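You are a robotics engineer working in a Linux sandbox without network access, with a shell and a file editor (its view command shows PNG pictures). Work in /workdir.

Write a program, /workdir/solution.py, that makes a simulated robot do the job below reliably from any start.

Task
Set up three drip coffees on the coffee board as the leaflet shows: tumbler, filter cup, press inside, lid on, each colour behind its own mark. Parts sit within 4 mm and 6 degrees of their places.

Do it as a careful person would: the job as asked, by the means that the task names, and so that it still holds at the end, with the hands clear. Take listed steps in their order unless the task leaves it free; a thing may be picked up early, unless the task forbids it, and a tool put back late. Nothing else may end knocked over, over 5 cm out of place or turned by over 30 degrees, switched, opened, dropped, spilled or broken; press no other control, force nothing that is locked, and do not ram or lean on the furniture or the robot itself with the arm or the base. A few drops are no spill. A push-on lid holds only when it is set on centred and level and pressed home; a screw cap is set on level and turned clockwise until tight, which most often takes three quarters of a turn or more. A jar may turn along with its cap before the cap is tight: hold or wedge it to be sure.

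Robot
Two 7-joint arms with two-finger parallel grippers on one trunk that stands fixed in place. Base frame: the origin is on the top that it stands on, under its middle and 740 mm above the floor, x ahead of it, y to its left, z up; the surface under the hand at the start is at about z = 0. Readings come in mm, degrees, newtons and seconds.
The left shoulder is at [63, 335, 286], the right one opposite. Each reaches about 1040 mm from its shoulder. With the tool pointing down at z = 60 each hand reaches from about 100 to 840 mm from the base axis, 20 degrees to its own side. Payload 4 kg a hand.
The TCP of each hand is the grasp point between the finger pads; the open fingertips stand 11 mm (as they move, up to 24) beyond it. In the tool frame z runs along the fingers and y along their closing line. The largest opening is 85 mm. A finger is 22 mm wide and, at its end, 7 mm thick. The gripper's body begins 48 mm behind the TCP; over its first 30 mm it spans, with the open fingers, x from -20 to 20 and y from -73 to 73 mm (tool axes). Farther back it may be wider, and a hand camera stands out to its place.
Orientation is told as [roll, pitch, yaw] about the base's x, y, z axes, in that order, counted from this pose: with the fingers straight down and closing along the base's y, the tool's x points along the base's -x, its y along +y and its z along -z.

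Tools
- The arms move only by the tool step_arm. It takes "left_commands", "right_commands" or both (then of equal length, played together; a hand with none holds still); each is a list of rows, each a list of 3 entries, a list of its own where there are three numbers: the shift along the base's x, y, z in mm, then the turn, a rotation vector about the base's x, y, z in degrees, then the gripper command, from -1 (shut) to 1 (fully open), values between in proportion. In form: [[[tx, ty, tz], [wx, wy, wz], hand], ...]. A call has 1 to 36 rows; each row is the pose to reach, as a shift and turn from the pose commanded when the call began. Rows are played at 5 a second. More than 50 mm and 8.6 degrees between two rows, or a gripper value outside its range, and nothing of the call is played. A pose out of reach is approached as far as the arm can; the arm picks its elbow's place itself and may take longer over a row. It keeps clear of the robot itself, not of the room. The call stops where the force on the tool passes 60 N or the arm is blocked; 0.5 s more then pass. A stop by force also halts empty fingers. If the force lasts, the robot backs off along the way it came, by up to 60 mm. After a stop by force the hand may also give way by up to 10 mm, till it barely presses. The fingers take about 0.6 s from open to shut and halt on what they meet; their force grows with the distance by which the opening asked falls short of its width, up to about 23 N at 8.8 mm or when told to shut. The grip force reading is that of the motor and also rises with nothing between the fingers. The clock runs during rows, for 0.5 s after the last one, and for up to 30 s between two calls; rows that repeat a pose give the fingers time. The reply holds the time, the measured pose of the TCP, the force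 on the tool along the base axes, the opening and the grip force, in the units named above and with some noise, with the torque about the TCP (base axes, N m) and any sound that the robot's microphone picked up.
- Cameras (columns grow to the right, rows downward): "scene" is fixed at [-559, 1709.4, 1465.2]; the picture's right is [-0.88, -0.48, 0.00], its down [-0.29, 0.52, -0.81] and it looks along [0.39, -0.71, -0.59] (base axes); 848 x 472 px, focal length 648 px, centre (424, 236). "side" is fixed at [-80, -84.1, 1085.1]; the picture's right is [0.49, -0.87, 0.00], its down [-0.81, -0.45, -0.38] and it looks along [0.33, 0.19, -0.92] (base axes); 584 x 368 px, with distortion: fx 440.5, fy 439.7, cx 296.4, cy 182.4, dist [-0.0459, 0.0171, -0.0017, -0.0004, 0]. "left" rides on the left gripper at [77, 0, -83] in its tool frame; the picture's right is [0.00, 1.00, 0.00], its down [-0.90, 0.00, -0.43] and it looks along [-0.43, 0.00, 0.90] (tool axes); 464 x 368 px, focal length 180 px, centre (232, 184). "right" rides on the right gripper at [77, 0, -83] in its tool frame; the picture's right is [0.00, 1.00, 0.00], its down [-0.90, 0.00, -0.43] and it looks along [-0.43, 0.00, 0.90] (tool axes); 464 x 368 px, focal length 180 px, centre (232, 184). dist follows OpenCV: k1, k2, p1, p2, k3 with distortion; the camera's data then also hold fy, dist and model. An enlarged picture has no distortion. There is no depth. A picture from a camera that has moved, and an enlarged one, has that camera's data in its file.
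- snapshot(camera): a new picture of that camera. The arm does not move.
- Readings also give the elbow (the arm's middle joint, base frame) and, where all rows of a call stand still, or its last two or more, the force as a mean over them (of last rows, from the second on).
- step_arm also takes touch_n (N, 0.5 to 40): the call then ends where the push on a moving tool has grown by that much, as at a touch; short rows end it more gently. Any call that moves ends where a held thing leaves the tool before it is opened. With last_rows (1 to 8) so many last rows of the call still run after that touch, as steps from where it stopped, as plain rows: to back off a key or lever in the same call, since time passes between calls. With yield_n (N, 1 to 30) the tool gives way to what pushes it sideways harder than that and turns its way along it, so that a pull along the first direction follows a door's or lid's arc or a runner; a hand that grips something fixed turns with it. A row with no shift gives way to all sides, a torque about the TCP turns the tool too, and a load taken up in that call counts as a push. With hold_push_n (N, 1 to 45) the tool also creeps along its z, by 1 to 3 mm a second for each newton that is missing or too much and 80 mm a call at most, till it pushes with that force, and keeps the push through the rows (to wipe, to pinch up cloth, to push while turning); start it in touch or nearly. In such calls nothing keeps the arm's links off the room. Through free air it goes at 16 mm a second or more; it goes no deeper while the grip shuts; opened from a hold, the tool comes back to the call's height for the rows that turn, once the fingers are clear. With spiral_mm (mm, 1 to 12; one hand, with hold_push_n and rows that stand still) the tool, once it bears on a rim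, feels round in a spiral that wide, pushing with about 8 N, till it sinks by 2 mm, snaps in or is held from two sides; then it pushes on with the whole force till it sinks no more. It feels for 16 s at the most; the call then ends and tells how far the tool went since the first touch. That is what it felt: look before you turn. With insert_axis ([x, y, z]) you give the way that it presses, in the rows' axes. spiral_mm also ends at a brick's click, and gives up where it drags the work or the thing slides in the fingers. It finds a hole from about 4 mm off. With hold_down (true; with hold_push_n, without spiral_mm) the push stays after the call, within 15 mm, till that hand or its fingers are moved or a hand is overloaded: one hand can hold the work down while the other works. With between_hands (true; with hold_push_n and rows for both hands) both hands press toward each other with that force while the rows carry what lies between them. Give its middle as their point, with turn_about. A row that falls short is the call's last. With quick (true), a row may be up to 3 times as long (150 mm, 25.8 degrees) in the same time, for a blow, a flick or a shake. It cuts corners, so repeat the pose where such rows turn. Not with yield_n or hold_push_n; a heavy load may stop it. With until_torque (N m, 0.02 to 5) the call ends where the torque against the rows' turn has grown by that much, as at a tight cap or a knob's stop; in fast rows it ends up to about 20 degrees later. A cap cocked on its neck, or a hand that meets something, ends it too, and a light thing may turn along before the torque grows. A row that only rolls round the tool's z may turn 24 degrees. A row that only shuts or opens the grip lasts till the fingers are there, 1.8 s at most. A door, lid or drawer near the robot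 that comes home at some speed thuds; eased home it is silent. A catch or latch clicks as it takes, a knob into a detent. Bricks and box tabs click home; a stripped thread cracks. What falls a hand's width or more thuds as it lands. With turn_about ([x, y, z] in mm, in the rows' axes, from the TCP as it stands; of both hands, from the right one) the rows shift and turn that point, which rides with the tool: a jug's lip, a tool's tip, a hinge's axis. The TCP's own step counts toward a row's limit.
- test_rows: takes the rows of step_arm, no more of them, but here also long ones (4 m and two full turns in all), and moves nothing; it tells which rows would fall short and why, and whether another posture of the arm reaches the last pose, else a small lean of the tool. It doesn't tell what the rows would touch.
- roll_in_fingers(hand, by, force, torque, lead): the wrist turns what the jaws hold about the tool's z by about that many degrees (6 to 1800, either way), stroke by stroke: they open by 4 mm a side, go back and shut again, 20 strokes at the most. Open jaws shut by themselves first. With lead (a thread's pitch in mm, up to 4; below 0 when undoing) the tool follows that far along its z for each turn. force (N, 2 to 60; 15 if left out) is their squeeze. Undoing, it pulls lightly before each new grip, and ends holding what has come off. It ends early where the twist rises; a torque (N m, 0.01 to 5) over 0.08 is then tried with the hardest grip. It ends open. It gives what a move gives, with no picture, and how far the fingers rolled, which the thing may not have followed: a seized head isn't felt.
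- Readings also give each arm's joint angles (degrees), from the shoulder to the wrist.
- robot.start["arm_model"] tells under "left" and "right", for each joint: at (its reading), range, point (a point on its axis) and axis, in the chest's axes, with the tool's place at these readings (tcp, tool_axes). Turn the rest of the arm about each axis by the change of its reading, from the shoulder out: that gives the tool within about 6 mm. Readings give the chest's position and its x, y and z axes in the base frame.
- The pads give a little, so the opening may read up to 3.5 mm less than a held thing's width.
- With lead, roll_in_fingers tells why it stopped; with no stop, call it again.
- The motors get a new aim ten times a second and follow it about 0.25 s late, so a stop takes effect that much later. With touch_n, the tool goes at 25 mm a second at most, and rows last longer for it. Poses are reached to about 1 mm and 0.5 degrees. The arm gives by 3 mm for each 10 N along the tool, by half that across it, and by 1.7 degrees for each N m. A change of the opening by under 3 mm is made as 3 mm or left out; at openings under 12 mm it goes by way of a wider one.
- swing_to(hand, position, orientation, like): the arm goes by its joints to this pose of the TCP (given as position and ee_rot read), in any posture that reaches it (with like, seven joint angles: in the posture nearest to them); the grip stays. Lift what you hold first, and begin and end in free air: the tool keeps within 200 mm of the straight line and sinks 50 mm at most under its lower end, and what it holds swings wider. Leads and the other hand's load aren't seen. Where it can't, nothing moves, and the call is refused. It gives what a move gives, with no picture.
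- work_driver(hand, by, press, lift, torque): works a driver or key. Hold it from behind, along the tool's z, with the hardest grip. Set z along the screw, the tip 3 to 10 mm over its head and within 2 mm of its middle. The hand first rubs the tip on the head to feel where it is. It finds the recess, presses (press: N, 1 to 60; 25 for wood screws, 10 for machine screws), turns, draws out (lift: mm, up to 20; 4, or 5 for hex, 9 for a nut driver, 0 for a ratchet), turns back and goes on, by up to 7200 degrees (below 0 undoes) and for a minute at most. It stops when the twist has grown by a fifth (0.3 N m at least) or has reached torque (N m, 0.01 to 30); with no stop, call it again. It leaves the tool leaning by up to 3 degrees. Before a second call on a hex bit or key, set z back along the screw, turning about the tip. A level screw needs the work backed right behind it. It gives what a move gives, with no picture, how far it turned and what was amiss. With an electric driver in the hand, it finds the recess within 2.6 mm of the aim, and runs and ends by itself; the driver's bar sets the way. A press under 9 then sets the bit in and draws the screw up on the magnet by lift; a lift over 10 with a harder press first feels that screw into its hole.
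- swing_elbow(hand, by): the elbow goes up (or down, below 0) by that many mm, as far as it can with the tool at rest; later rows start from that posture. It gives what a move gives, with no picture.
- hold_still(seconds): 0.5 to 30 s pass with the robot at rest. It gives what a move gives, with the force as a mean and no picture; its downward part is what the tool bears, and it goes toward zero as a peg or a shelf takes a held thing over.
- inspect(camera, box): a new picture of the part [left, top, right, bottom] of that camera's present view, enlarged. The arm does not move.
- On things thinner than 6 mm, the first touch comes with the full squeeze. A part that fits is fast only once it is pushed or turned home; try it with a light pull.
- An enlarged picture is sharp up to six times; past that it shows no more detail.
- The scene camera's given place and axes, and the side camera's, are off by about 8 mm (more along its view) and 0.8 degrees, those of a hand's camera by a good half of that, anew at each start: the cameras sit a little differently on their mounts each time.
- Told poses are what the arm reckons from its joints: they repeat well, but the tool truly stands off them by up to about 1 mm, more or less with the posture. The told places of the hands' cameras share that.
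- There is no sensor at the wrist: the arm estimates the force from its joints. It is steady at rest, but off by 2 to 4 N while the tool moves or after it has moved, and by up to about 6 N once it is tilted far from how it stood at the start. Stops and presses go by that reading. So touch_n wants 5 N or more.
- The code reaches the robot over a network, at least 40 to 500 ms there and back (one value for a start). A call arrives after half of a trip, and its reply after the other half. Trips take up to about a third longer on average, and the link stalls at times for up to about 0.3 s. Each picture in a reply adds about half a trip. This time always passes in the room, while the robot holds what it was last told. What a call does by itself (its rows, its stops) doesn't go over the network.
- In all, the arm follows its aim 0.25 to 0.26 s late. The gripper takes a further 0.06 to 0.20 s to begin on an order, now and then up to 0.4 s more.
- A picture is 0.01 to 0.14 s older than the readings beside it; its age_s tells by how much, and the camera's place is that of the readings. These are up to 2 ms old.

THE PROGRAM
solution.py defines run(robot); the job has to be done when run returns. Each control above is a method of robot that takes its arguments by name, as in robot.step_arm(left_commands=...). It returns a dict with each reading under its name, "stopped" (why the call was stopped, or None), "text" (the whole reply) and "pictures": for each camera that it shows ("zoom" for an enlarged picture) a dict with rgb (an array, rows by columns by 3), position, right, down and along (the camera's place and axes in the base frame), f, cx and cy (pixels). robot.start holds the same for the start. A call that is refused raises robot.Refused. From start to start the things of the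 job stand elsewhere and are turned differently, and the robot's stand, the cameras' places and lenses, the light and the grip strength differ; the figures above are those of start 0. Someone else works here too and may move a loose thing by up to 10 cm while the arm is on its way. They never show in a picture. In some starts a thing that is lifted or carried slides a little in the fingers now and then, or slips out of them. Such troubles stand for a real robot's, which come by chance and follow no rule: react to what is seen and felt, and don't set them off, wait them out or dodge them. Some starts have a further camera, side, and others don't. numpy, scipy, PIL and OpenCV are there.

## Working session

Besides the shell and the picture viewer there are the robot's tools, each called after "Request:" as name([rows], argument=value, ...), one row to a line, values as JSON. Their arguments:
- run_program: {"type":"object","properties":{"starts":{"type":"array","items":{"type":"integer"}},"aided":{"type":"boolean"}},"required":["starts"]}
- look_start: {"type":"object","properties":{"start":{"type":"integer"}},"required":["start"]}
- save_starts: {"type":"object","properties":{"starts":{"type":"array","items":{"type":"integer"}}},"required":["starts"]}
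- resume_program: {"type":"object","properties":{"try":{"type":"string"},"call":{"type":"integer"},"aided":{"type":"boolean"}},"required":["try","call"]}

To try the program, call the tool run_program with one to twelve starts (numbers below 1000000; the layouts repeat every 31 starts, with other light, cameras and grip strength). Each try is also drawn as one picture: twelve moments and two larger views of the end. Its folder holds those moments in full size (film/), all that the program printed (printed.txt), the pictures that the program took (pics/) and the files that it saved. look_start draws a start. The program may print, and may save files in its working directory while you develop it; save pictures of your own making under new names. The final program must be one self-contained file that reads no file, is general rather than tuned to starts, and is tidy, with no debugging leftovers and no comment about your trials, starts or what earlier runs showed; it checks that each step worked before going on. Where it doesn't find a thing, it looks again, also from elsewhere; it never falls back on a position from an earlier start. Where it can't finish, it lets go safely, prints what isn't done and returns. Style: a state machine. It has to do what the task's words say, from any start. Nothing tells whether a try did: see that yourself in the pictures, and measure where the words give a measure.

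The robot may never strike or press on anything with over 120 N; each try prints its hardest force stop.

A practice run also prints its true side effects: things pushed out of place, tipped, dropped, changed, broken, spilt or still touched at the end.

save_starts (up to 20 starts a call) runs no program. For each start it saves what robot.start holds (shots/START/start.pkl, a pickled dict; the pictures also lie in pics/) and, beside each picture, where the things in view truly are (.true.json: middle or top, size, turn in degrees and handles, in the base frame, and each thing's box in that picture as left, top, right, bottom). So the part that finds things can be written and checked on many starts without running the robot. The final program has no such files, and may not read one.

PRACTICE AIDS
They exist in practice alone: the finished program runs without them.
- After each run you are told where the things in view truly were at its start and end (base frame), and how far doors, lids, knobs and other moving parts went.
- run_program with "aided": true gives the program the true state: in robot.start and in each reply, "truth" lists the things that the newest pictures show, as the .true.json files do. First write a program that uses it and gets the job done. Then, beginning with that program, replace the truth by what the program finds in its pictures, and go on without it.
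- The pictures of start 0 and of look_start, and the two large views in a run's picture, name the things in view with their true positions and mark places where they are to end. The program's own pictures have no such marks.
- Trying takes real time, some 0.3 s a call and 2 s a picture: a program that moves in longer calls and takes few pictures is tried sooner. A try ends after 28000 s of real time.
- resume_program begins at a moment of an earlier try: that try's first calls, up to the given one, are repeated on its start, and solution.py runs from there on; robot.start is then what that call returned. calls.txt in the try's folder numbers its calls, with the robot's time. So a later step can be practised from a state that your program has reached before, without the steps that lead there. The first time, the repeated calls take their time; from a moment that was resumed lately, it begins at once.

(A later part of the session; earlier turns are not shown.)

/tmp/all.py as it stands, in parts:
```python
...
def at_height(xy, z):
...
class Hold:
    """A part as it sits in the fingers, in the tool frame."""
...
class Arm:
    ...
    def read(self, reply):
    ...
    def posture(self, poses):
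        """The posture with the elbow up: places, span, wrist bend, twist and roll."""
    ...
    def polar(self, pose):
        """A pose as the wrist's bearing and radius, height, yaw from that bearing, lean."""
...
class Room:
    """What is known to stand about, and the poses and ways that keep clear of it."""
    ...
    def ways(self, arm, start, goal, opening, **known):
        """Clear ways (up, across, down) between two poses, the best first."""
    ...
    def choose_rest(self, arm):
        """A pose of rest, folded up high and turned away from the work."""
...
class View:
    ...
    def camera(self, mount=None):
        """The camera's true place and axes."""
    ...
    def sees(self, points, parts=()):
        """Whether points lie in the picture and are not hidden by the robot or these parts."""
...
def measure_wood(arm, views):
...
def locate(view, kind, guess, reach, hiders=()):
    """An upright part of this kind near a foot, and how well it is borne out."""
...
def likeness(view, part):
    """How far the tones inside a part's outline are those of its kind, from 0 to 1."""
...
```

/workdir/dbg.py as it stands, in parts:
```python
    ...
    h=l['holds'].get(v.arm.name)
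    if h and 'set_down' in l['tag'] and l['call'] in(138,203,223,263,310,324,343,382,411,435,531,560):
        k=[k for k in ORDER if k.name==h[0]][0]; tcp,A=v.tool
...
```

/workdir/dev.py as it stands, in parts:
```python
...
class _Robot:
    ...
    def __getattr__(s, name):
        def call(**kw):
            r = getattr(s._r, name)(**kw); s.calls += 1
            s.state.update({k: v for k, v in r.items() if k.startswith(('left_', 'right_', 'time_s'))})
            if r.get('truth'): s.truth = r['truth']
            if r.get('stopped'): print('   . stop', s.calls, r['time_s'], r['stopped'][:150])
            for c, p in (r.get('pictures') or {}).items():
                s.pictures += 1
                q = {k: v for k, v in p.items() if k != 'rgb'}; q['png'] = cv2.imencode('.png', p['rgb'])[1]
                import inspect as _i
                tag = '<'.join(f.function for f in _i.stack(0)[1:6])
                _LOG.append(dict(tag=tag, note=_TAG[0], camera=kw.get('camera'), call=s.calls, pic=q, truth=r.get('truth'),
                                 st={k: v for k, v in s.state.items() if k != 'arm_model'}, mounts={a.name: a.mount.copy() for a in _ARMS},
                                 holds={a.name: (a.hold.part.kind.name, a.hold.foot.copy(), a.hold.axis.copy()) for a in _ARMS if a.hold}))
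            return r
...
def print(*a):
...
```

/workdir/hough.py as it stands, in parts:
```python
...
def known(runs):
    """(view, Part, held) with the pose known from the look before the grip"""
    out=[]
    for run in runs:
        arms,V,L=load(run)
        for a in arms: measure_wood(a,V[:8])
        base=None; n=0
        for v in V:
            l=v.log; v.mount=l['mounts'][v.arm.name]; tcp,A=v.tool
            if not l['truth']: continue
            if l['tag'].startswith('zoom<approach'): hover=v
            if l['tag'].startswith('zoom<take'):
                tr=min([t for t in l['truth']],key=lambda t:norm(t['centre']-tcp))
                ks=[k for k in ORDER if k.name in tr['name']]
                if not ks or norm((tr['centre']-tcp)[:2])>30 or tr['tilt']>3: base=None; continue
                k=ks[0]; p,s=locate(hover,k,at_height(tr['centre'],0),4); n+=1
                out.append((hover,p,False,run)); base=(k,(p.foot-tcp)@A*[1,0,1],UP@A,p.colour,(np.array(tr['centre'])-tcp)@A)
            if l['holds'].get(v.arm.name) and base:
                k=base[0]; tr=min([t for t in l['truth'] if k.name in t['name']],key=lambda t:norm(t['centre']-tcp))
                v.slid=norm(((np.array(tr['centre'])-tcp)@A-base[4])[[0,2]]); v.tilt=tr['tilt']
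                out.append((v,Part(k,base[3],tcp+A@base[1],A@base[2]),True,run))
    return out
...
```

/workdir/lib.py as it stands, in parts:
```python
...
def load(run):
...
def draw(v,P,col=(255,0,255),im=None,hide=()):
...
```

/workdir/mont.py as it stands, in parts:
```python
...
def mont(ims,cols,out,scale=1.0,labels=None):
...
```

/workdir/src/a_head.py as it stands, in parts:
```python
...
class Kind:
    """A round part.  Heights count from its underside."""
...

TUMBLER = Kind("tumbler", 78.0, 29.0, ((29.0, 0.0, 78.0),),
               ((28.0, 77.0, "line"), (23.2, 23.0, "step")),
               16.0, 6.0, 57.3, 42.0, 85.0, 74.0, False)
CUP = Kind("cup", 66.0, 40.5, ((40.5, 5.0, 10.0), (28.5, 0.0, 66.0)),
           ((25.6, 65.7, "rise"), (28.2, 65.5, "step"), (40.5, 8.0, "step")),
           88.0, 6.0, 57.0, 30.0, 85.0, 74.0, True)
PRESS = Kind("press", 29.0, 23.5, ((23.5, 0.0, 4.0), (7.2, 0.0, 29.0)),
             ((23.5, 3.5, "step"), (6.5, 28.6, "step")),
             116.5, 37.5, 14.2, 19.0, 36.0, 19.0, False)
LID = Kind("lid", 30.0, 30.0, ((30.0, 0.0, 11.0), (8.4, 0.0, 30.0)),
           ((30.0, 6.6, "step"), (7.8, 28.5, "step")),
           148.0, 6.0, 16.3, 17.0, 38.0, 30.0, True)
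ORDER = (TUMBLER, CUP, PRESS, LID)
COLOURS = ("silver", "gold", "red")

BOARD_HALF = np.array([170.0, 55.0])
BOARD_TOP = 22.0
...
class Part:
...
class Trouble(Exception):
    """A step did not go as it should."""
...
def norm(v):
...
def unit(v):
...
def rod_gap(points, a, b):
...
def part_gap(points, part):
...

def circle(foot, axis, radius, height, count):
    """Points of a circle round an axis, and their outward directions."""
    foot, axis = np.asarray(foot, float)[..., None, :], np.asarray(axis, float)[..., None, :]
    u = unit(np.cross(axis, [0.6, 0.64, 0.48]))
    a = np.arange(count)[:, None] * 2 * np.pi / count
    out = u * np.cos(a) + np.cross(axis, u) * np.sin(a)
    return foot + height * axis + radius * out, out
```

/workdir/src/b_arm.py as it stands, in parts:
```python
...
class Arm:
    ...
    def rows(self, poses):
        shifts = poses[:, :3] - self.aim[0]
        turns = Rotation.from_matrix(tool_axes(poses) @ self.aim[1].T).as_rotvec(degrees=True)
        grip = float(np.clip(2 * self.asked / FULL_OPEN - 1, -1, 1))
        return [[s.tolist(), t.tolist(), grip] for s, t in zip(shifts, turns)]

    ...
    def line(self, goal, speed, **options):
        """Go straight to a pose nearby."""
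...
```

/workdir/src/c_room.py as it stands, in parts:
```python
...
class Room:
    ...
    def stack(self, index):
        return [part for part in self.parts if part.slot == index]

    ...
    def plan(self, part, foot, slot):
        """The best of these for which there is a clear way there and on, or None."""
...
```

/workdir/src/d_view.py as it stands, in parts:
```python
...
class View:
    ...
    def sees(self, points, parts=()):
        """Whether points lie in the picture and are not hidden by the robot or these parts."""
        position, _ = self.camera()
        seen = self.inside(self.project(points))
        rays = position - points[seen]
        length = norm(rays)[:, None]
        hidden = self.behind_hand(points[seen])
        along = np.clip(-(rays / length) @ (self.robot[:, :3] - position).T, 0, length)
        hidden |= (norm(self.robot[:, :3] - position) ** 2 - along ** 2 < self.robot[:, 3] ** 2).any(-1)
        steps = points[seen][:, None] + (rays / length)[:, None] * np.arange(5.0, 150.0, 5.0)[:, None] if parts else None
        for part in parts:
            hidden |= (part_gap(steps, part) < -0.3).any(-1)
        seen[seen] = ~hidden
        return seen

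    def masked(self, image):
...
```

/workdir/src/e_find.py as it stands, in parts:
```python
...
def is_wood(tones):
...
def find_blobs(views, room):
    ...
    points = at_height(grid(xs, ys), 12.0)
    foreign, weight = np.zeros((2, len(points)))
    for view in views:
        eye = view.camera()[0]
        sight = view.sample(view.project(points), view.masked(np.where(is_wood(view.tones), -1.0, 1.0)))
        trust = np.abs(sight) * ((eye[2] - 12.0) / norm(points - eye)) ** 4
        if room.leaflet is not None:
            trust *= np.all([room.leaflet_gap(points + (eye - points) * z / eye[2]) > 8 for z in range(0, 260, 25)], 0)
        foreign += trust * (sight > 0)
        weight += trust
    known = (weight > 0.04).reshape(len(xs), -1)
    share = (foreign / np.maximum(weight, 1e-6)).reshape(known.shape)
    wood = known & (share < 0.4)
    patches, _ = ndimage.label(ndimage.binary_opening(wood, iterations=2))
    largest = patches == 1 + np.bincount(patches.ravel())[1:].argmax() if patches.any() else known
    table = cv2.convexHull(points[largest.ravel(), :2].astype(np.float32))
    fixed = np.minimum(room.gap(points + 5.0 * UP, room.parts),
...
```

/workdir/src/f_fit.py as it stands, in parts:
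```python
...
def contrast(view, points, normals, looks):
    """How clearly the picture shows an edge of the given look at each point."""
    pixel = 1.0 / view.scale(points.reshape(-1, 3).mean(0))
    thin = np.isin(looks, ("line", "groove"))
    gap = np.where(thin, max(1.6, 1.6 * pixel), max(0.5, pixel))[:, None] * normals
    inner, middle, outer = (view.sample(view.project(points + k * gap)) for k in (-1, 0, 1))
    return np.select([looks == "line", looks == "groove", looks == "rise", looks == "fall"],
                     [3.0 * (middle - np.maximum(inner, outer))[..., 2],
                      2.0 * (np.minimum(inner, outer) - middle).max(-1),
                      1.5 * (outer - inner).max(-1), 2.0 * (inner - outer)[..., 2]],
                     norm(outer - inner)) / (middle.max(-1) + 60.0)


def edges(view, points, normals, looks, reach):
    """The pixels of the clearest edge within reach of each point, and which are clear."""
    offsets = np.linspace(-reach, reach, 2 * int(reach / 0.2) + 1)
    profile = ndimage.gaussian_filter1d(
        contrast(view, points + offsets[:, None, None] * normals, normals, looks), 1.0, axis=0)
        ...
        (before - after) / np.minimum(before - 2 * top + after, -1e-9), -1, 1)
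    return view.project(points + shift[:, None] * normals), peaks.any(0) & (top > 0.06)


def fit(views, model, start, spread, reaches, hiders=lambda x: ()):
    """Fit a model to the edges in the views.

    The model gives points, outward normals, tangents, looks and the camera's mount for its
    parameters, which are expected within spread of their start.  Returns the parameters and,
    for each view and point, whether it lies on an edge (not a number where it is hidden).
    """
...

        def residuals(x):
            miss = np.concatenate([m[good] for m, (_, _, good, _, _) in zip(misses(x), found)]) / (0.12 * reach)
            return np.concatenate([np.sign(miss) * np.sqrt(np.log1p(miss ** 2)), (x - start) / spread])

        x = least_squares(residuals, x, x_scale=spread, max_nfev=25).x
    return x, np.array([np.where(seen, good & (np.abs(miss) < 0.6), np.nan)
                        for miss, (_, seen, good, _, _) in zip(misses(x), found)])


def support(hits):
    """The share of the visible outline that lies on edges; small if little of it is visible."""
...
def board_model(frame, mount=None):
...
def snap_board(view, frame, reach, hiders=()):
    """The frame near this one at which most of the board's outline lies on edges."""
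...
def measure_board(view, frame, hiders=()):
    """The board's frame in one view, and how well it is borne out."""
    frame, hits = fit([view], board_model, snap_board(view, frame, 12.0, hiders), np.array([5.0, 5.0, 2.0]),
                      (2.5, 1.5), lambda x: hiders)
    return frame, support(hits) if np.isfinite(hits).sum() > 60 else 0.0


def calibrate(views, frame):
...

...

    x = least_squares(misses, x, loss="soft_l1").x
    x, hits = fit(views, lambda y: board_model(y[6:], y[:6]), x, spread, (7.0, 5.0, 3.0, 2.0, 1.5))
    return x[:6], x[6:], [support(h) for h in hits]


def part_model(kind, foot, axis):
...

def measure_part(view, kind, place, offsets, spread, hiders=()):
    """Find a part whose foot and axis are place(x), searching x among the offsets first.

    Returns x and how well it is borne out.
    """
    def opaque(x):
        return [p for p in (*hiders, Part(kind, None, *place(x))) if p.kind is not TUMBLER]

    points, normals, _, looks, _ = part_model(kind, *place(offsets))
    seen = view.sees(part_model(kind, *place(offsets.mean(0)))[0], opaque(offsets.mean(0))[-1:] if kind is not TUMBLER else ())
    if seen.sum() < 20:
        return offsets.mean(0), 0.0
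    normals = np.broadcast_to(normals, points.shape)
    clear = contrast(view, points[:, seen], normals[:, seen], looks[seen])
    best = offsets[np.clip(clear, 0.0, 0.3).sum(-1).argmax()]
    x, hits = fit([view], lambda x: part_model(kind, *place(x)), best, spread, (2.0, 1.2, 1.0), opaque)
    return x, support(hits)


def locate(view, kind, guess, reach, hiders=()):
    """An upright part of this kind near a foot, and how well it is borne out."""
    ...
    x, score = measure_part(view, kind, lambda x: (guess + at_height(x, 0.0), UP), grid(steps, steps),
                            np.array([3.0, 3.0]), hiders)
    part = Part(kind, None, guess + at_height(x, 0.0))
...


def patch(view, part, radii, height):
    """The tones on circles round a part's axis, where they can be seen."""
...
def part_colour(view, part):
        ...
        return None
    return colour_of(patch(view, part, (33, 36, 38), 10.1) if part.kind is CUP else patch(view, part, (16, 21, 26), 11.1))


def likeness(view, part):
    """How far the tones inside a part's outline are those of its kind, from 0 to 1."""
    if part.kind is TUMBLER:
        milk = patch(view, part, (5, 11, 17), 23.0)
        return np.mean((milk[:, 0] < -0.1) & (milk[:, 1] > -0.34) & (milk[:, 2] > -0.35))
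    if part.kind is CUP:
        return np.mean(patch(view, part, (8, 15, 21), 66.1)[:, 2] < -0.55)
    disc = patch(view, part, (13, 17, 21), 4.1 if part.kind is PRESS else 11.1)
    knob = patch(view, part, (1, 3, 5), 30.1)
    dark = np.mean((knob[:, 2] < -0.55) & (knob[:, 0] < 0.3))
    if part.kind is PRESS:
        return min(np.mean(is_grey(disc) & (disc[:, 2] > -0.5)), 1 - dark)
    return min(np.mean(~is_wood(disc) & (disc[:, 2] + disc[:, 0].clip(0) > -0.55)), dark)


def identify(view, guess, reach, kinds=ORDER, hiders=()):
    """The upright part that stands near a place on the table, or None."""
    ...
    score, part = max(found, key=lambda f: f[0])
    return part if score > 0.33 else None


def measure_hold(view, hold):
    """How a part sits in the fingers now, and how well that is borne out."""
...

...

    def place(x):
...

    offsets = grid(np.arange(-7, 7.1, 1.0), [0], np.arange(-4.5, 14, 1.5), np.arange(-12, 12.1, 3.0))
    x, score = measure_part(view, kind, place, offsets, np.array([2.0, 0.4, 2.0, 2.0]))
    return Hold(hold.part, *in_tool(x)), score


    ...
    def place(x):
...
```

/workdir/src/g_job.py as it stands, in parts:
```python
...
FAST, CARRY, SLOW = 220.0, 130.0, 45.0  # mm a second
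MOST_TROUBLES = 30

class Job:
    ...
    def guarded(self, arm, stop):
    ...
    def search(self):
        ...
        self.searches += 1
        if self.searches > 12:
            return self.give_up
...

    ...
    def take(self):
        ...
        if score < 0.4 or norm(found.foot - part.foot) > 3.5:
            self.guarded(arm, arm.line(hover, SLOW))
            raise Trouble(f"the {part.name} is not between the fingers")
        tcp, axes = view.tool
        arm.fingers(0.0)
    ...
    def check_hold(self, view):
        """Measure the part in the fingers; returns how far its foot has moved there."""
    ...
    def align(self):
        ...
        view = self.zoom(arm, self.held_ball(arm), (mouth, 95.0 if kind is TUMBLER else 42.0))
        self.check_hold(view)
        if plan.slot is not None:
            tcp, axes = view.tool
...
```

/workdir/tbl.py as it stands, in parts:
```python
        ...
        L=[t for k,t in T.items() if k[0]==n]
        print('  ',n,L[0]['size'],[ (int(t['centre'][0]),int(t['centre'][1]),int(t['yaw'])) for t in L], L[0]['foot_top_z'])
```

```bash
cd /workdir && python - <<'E'
p='src/a_head.py'; s=open(p).read()
a=s.index('TUMBLER = Kind'); b=s.index('ORDER =')
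s=s[:a]+'''TUMBLER = Kind("tumbler", 78.0, 29.0, ((29.0, 0.0, 78.0),),
               ((27.55, 77.9, "line"), (23.05, 22.7, "fall")),
               12.0, 10.0, 57.3, 42.0, 85.0, 74.0, False)
CUP = Kind("cup", 66.0, 41.0, ((41.0, 5.0, 8.0), (28.0, 0.0, 65.0)),
           ((25.45, 65.8, "rise"), (28.2, 65.8, "step"), (39.1, 8.6, "groove")),
           84.0, 6.0, 57.0, 30.0, 85.0, 74.0, True)
PRESS = Kind("press", 29.0, 23.5, ((23.5, 0.0, 4.0), (7.2, 0.0, 28.5)),
             ((23.55, 4.0, "fall"), (6.05, 29.0, "step"), (19.7, 4.0, "holes"), (14.55, 4.0, "holes")),
             112.5, 37.5, 14.2, 19.0, 36.0, 19.0, False)
LID = Kind("lid", 30.0, 30.0, ((30.0, 0.0, 7.5), (18.0, 0.0, 12.0), (8.4, 0.0, 29.5)),
           ((30.2, 7.5, "step"), (7.1, 29.8, "step")),
           144.0, 6.0, 16.3, 17.0, 38.0, 30.0, True)
'''+s[b:]
open(p,'w').write(s)
p='src/f_fit.py'; s=open(p).read()
s=s.replace('''np.isin(looks, ("line", "groove"))''','''np.isin(looks, ("line", "groove", "holes"))''')
s=s.replace('''[looks == "line", looks == "groove", looks == "rise", looks == "fall"]''','''[looks == "line", thin, looks == "rise", looks == "fall"]''')
s=s.replace('''peaks.any(0) & (top > 0.06)''','''peaks.any(0) & (top > np.where(looks == "holes", 0.2, 0.06))''')
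s=s.replace('''    return x, np.array([np.where(seen, good & (np.abs(miss) < 0.6), np.nan)''','''    return x, np.array([np.where(seen & (good | (looks != "holes")), good & (np.abs(miss) < 0.6), np.nan)''')
a=s.index('def measure_part'); b=s.index('def locate')
s=s[:a]+'''def measure_part(view, kind, place, offsets, spread, hiders=()):
    """Find a part whose foot and axis are place(x), with x expected within spread of zero.

    The offsets are searched first.  Returns x and how well it is borne out.
    """
    def opaque(x):
        return [p for p in (*hiders, Part(kind, None, *place(x))) if p.kind is not TUMBLER]

    points, normals, _, looks, _ = part_model(kind, *place(offsets))
    seen = view.sees(part_model(kind, *place(0 * spread))[0], opaque(0 * spread))
    if seen.sum() < 15:
        return 0 * spread, 0.0
    clear = contrast(view, points[:, seen], np.broadcast_to(normals, points.shape)[:, seen], looks[seen])
    merit = np.clip(clear / 0.35, 0.0, 1.0).mean(-1) - 0.03 * np.sqrt(1 + norm(offsets / spread) ** 2)
    x, hits = fit([view], lambda x: part_model(kind, *place(x)), offsets[merit.argmax()], 0 * spread, spread,
                  (1.6, 1.0, 0.8), opaque)
    return x, support(hits)


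'''+s[b:]
s=s.replace("def fit(views, model, start, spread, reaches,","def fit(views, model, start, expected, spread, reaches,")
s=s.replace("which are expected within spread of their start.","which should lie within spread of those expected.")
s=s.replace("(x - start) / spread])\n\n        x = least","(x - expected) / spread])\n\n        x = least")
s=s.replace('''    frame, hits = fit([view], board_model, snap_board(view, frame, 12.0, hiders), np.array([5.0, 5.0, 2.0]),
                      (2.5, 1.5), lambda x: hiders)''','''    frame, hits = fit([view], board_model, snap_board(view, frame, 12.0, hiders), frame, np.array([9.0, 9.0, 3.0]),
                      (2.5, 1.5), lambda x: hiders)''')
s=s.replace('''    x = least_squares(misses, x, loss="soft_l1").x
    x, hits = fit(views, lambda y: board_model(y[6:], y[:6]), x, spread,''','''    rough = least_squares(misses, x, loss="soft_l1").x
    x, hits = fit(views, lambda y: board_model(y[6:], y[:6]), rough, x, spread,''')
s=s.replace("np.array([3.0, 3.0]), hiders)","np.array([reach, reach]), hiders)")
s=s.replace("np.array([2.0, 0.4, 2.0, 2.0]))","HS)")
s=s.replace("def measure_hold","HS = np.array([2.0, 0.4, 2.0, 2.0])\ndef measure_hold")
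s=s.replace("(33, 36, 38), 10.1)","(32, 34, 36), 9.0)").replace("(16, 21, 26), 11.1))","(19, 23, 27), 10.0))").replace("4.1 if part.kind is PRESS else 11.1","4.1 if part.kind is PRESS else 12.1")
open(p,'w').write(s)
E
cat > evalhold.py <<'E'
from hough import *
import hough
D=[d for d in known(sys.argv[1:]) if d[2]]
rng=np.random.default_rng(0); ims=[]
for k in ORDER:
  DD=[d for d in D if d[1].kind is k and d[0].slid<2]
  for where in('align','set_down'):
    for pert in(0,1):
        E=[];S=[]
        for v,p,_,run in [d for d in DD if where in d[0].log['tag']][:30]:
            tcp,A=v.tool; h0=Hold(p,(p.foot-tcp)@A,p.axis@A)
            d=rng.uniform(-1,1,3)*[3,3,6]*pert; a=np.radians(h0.lean+d[2]); ax=np.array([np.sin(a),0,-np.cos(a)])
            h1=Hold(p,h0.foot+k.pinch*(h0.axis-ax)+[d[0],0,d[1]-2*pert],ax)
            h,s=measure_hold(v,h1); E.append([*(h.foot-h0.foot),h.lean-h0.lean]); S.append(s)
            if (abs(E[-1][0])>1.5 or abs(E[-1][3])>3) and len(ims)<12:
                q=Part(k,None,tcp+A@h.foot,A@h.axis); im=draw(v,part_model(k,q.foot,q.axis)[0],hide=[q] if k is not TUMBLER else ())
                cv2.putText(im,f"{run[4:]} {v.log['call']} p{pert} {np.array(E[-1])}",(4,360),0,.5,(255,255,255)); ims.append(im)
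        E=np.array(E)
        if len(E): print(k.name,where,pert,len(E),'mean',E.mean(0),'sd',E.std(0),'max',abs(E).max(0),'score',np.round(np.percentile(S,[0,50]),2).tolist())
if ims: mont(ims,4,'v/a.png',.9)
E
python evalhold.py 009_start0
```

```text
tumbler align 0 3 mean [-0.3  0.1  0.2  0. ] sd [0.2 0.  0.1 0.2] max [0.5 0.1 0.3 0.3] score [0.47, 0.55]
tumbler align 1 3 mean [-0.3  0.1  0.2  0. ] sd [0.2 0.  0.1 0.3] max [0.5 0.1 0.3 0.3] score [0.47, 0.56]
tumbler set_down 0 3 mean [-0.3 -0.1  0.3 -0. ] sd [0.2 0.2 0.1 0.2] max [0.7 0.3 0.4 0.3] score [0.79, 0.84]
tumbler set_down 1 3 mean [-0.3 -0.1  0.3 -0. ] sd [0.2 0.2 0.1 0.2] max [0.7 0.3 0.4 0.3] score [0.79, 0.84]
cup align 0 3 mean [-0.1  0.1 -0.2 -0.1] sd [0.2 0.  0.1 0.1] max [0.4 0.1 0.3 0.2] score [0.95, 0.97]
cup align 1 3 mean [-0.1  0.1 -0.2 -0.1] sd [0.2 0.  0.1 0.1] max [0.4 0.1 0.3 0.2] score [0.95, 0.97]
cup set_down 0 3 mean [-0.1  0.1 -0.2 -0.1] sd [0.1 0.  0.1 0.1] max [0.3 0.1 0.3 0.2] score [0.97, 0.98]
cup set_down 1 3 mean [-0.2  0.1  0.5 -0.4] sd [0.2 0.1 1.1 0.4] max [0.6 0.2 2.1 1. ] score [0.72, 0.97]
press align 0 6 mean [-0.3 -0.2 -0.2  0.6] sd [0.4 0.1 0.6 0.8] max [0.7 0.4 1.  1.7] score [0.88, 0.94]
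press align 1 6 mean [-0.3 -0.2 -0.3  0.6] sd [0.4 0.1 0.6 0.9] max [0.7 0.4 1.  1.9] score [0.88, 0.94]
press set_down 0 11 mean [-0.1 -0.2 -0.4  0.2] sd [0.4 0.1 0.5 0.7] max [0.8 0.3 1.2 1.9] score [0.76, 0.84]
press set_down 1 11 mean [-0.1 -0.2 -0.4  0.3] sd [0.4 0.1 0.5 0.7] max [0.8 0.3 1.2 2. ] score [0.74, 0.85]
lid align 0 30 mean [-0.3  0.1 -0.   0.2] sd [0.2 0.1 0.4 0.3] max [1.1 0.2 1.1 1.2] score [0.87, 0.98]
lid align 1 30 mean [-0.3  0.1  0.1 -0.1] sd [0.4 0.1 0.5 1.1] max [1.1 0.2 1.1 3.8] score [0.84, 0.97]
lid set_down 0 18 mean [-0.2  0.1 -0.2  0.5] sd [0.2 0.  0.3 0.2] max [0.9 0.2 1.2 1.2] score [0.96, 1.0]
lid set_down 1 18 mean [-0.2  0.1 -0.1  0.3] sd [0.3 0.  0.4 0.6] max [0.9 0.2 1.2 1.2] score [0.91, 1.0]
```

```bash
cd /workdir && cat > evalid.py <<'E'
from lib import *
import collections
np.set_printoptions(precision=2)
ims=[]; ST=collections.defaultdict(list); FA=[]
for run in sys.argv[1:]:
    arms,V,L=load(run)
    for a in arms: measure_wood(a,V[:8])
    for v in V:
        l=v.log; v.mount=l['mounts'][v.arm.name]
        if not l['truth'] or not ('zoom<approach' in l['tag'] or 'watch<find' in l['tag']): continue
        p,A=v.camera(); d=A@np.r_[(np.array([232,184])-v.centre)/v.f,1]; g=p+d*((25-p[2])/d[2])
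        ts=[t for t in l['truth'] if ('filter' in t['name'] or 'milk' in t['name'])]
        tr=min(ts,key=lambda t:norm((t['centre']-g)[:2]))
        wide='watch' in l['tag']
        ok=norm((tr['centre']-g)[:2])<36 and tr['tilt']<5 and tr['foot_top_z'][0]<2
        if not wide and not ok: continue
        guess=at_height(g if wide else np.array(tr['centre'])+[3,-2,0],0)
        res=[]
        for k in ORDER:
            q,s=locate(v,k,guess,36. if wide else 16.); lk=likeness(v,q); right=ok and k.name in tr['name']
            if right: ST[q.name].append((s,lk,s*lk,norm((q.foot-tr['centre'])[:2]))); mine=(q,s,lk)
            elif not any(k.name in t['name'] and norm((q.foot-t['centre'])[:2])<4 for t in ts): FA.append((round(s*lk,2),k.name,tr['name'] if ok else None,run[4:],l['call']))
        if ok and mine[1]*mine[2]<float(os.environ.get('T',.45)) and len(ims)<12:
            q=mine[0]; im=draw(v,part_model(q.kind,q.foot,q.axis)[0],hide=[q] if q.kind is not TUMBLER else ())
            cv2.putText(im,f"{run[4:]} {l['call']} {q.name} {mine[1]:.2f} {mine[2]:.2f}",(4,360),0,.5,(255,255,255)); ims.append(im)
for k,x in sorted(ST.items()): x=np.array(x); print(k,len(x),'min',x.min(0)[:3],'med',np.median(x,0),'maxerr',x[:,3].max().round(1))
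print([(float(f[0]),*f[1:]) for f in sorted(FA,key=lambda f:-f[0])[:8]])
if ims: mont(ims,4,'v/a.png',.8)
E
python evalid.py 009_start0; sed -n 58,70p runs/009_start0/calls.txt; cat > dbg.py <<'E'
from lib import *
arms,V,L=load('009_start0'); room=Room(arms); room.wall=(0.,760.); room.leaflet=np.array([616,219,-85.]); room.board=np.array([310,128,26.])
for a in arms: a.rest=room.choose_rest(a); a.read(V[15].log['st'])
a=arms[1]; print(a.pose,a.roll,a.rest,a.polar(a.pose),a.polar(a.rest))
for legs in itertools.islice(room.ways(a,a.pose,a.rest,85.),1):
    P=np.vstack(legs)[::6]; p=a.posture(P); print(np.c_[P,p['roll'],p['span']])
E
python dbg.py
```

```text
gold cup 2 min [0.92 1.   0.92] med [0.96 1.   0.96 1.41] maxerr 1.5
gold lid 2 min [0.8 0.  0. ] med [0.87 0.29 0.23 0.39] maxerr 0.4
press 10 min [0.98 0.98 0.97] med [0.99 1.   0.99 0.68] maxerr 1.4
red cup 2 min [0.63 1.   0.63] med [0.81 1.   0.81 0.98] maxerr 1.0
red lid 1 min [0.97 1.   0.97] med [0.97 1.   0.97 1.2 ] maxerr 1.2
silver cup 2 min [0.64 1.   0.64] med [0.82 1.   0.82 0.78] maxerr 0.8
silver lid 43 min [0.84 0.   0.  ] med [0.98 0.99 0.89 0.78] maxerr 1.4
tumbler 6 min [0.83 0.89 0.74] med [0.88 0.99 0.86 0.86] maxerr 1.2
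[(0.25, 'cup', 'filter lid', 'start0', 105), (0.22, 'lid', 'filter cup', 'start0', 193), (0.19, 'lid', 'filter cup', 'start0', 233), (0.14, 'press', None, 'start0', 1081), (0.14, 'press', None, 'start0', 1284), (0.13, 'cup', None, 'start0', 1166), (0.12, 'press', 'milk tumbler', 'start0', 147), (0.12, 'press', 'filter cup', 'start0', 193)]
58 116.3 s step_arm
59 118.2 s step_arm
60 118.7 s inspect
61 124.2 s swing_elbow
62 124.6 s test_rows
63 125.1 s test_rows
64 125.6 s test_rows
65 126.1 s test_rows
66 126.5 s test_rows
67 128.8 s step_arm
68 131.0 s step_arm
69 131.4 s inspect
70 133.2 s inspect
[390.8  86.6 159.7 -14.7   0.1] -96.3 [ 145.4 -565.   360.  -250.    -0. ] [ 51.5 532.3 159.7 -66.2   0.1] [ -70.  250.  360. -180.   -0.]
[[ 390.8   86.6  159.7  -14.7    0.1 -113.9  563. ]
 [ 390.8   86.6  230.4  -14.7    0.1 -113.8  589.9]
 [ 390.8   86.6  301.1  -14.7    0.1 -113.8  623.6]
 [ 390.8   86.6  360.   -14.7    0.1 -113.8  656.2]
 [ 447.9   -7.   360.   -37.5    0.1 -102.8  634.2]
 [ 481.5 -105.6  360.   -60.2    0.1  -91.8  612.7]
 [ 492.3 -203.9  360.   -83.     0.1  -80.8  591.6]
 [ 481.7 -296.9  360.  -105.8    0.1  -69.8  571.1]
 [ 452.6 -380.1  360.  -128.6    0.1  -58.7  551.2]
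 [ 416.6 -439.6  360.  -147.5    0.   -49.6  535.1]
 [ 362.8 -496.8  360.  -170.3    0.   -38.5  516.4]
 [ 301.7 -537.3  360.  -193.1    0.   -27.5  498.5]
 [ 237.7 -560.6  360.  -215.8    0.   -16.5  481.6]
 [ 175.  -567.3  360.  -238.6    0.    -5.5  465.6]]
```

View /workdir/v/a.png

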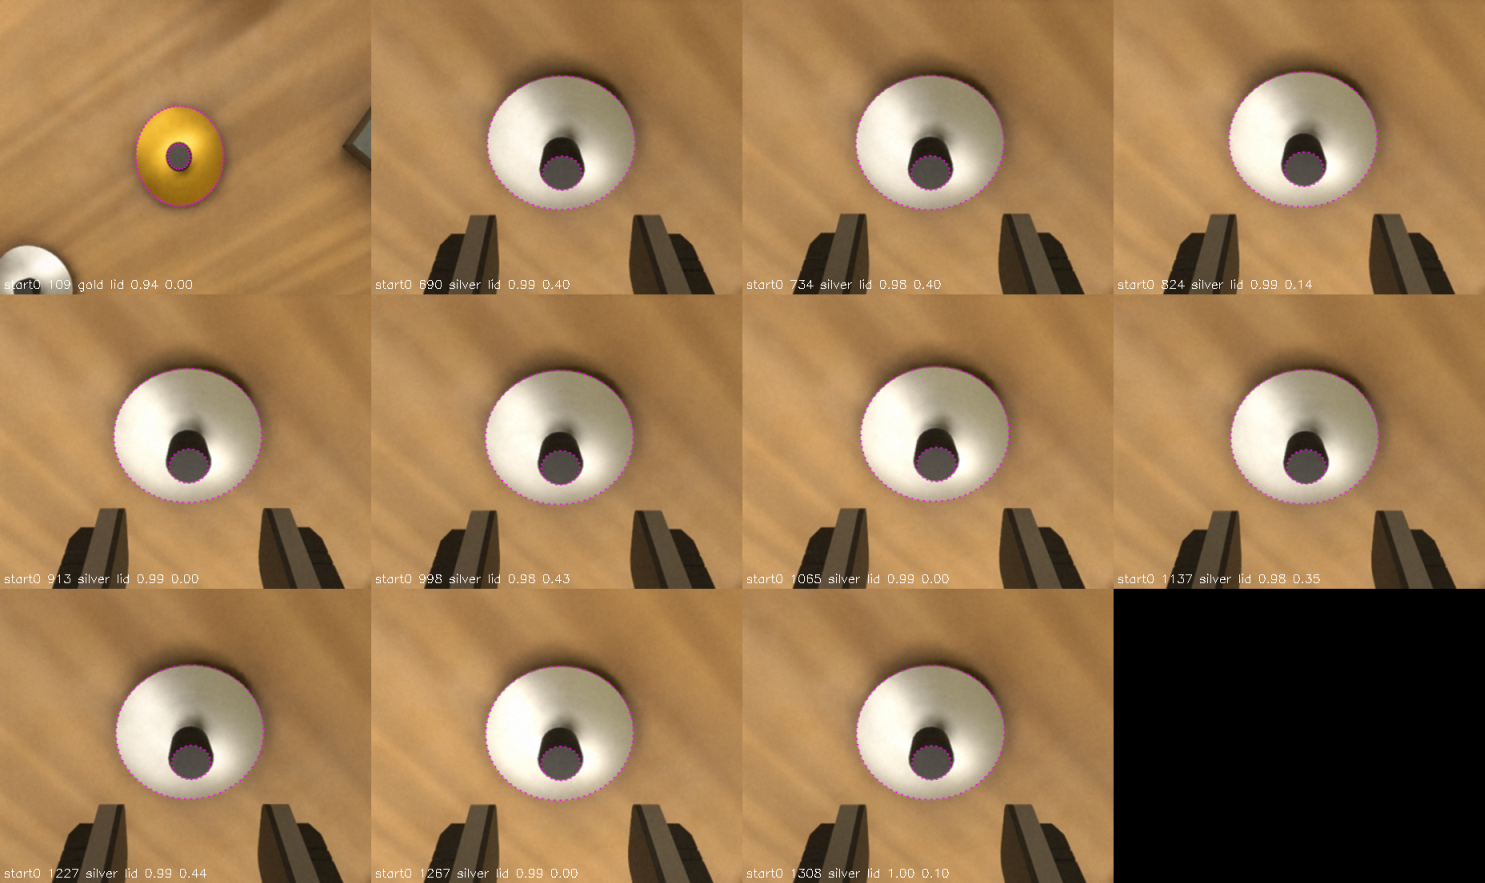

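```bash
cd /workdir && python - <<'E'
p='src/f_fit.py'; s=open(p).read()
a=s.index('def likeness'); b=s.index('def identify')
s=s[:a]+'''def likeness(view, part):
    """How far the tones inside a part's outline are those of its kind, from 0 to 1."""
    if part.kind is TUMBLER:
        milk = patch(view, part, (5, 11, 17), 23.0)
        return np.mean((milk[:, 0] < -0.1) & (milk[:, 1] > -0.36) & (milk[:, 2] > -0.45))
    if part.kind is CUP:
        return np.mean(patch(view, part, (8, 15, 21), 66.1)[:, 2] < -0.25)
    if part.kind is PRESS:
        return np.mean(patch(view, part, (12, 17, 22), 4.1)[:, 0] < -0.1)
    knob, disc = patch(view, part, (1, 3, 5), 30.1), patch(view, part, (19, 23, 27), 10.0)
    return min(np.mean((knob[:, 2] < 0.0) & (knob[:, 0] < 0.1)), np.mean(~is_wood(disc)))


'''+s[b:]
s=s.replace("return part if score > 0.33 else None","return part if score > 0.45 else None")
s=s.replace("HS = np.array([2.0, 0.4, 2.0, 2.0])\n","").replace("offsets, HS)","offsets, np.array([2.0, 0.4, 2.0, 2.0]))")
open(p,'w').write(s)

p='src/a_head.py'; s=open(p).read()
s=s.replace('''def circle(foot''','''def within(points, part):
    """Whether points lie in a part's solid."""
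    d = points - part.foot
    along = d @ part.axis
    hollow = (part.kind is CUP) & (along > CUP_BED) & (norm(d - along[..., None] * part.axis) < CUP_BORE)
    return (part_gap(points, part) < -0.3) & ~hollow


def circle(foot''')
s=s.replace('''BOARD_HALF =''','''CUP_BORE, CUP_BED = 25.4, 28.0

BOARD_HALF =''',1).replace('"red")\n\nCUP_BORE','"red")\nCUP_BORE')
open(p,'w').write(s)

p='src/d_view.py'; s=open(p).read()
s=s.replace('''        steps = points[seen][:, None] + (rays / length)[:, None] * np.arange(5.0, 150.0, 5.0)[:, None] if parts else None
        for part in parts:
            hidden |= (part_gap(steps, part) < -0.3).any(-1)
''','''        for part in parts:
            close = rod_gap(part.middle, points[seen], position) < 60
            steps = points[seen][close, None] + (rays / length)[close, None] * np.arange(3.0, 220.0, 3.0)[:, None]
            hidden[close] |= within(steps, part).any(-1)
''')
open(p,'w').write(s)

p='src/e_find.py'; s=open(p).read()
s=s.replace('''        foreign += trust''','''        for part in room.parts:
            if part.slot is not None:
                trust *= rod_gap(part.middle, points, eye) > part.kind.radius + 14
        foreign += trust''')
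open(p,'w').write(s)

p='src/c_room.py'; s=open(p).read()
s=s.replace("return [part for part in self.parts if part.slot == index]","return sorted((part for part in self.parts if part.slot == index), key=lambda part: part.kind.seat)")
open(p,'w').write(s)

p='src/b_arm.py'; s=open(p).read()
s=s.replace('''        grip = float(''','''        for before, turn in zip(turns, turns[1:]):
            if norm(turn - before) > 180:
                turn -= 360.0 * unit(turn)
        grip = float(''')
open(p,'w').write(s)

p='src/g_job.py'; s=open(p).read()
s=s.replace("MOST_TROUBLES = 30","MOST_TROUBLES = 8").replace("self.searches > 12","self.searches > 5")
s=s.replace('''            self.guarded(arm, arm.line(hover, SLOW))
            raise Trouble(f"the {part.name} is not between the fingers")''','''            self.guarded(arm, arm.line(hover, SLOW))
            print(f"the {part.name} is not between the fingers")
            return self.approach''')
s=s.replace("        self.check_hold(view)\n        if plan.slot","        self.check_hold(view)\n        if plan.slot")
open(p,'w').write(s)
p='dev.py'; s=open(p).read()
s=s.replace("            if r.get('stopped')","            if name == 'test_rows' and 'fall short' in r['text']: print('DEV test', r['text'][:260])\n            if r.get('stopped')")
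s=s.replace("r['stopped'][:150])","r['stopped'][:110], r['left_position'], r['right_position'], [l for l in r['text'].split('\\n') if 'sound' in l or 'heard' in l])")
open(p,'w').write(s)
E
python evalid.py 009_start0; ./build.sh
```

```text
gold cup 2 min [0.92 1.   0.92] med [0.96 1.   0.96 1.41] maxerr 1.5
gold lid 2 min [0.8 1.  0.8] med [0.87 1.   0.87 0.39] maxerr 0.4
press 10 min [0.98 0.99 0.97] med [0.99 1.   0.99 0.68] maxerr 1.4
red cup 2 min [0.63 1.   0.63] med [0.81 1.   0.81 0.98] maxerr 1.0
red lid 1 min [0.97 1.   0.97] med [0.97 1.   0.97 1.2 ] maxerr 1.2
silver cup 2 min [0.64 1.   0.64] med [0.82 1.   0.82 0.78] maxerr 0.8
silver lid 43 min [0.84 1.   0.84] med [0.98 1.   0.98 0.78] maxerr 1.4
tumbler 6 min [0.83 0.89 0.74] med [0.88 0.99 0.86 0.86] maxerr 1.2
[(0.39, 'lid', 'filter cup', 'start0', 101), (0.35, 'lid', 'filter cup', 'start0', 193), (0.33, 'lid', 'filter cup', 'start0', 115), (0.31, 'lid', 'filter cup', 'start0', 212), (0.31, 'lid', 'filter cup', 'start0', 233), (0.3, 'lid', 'filter cup', 'start0', 104), (0.29, 'cup', 'filter lid', 'start0', 105), (0.27, 'press', 'filter lid', 'start0', 397)]
1548 solution.py
```

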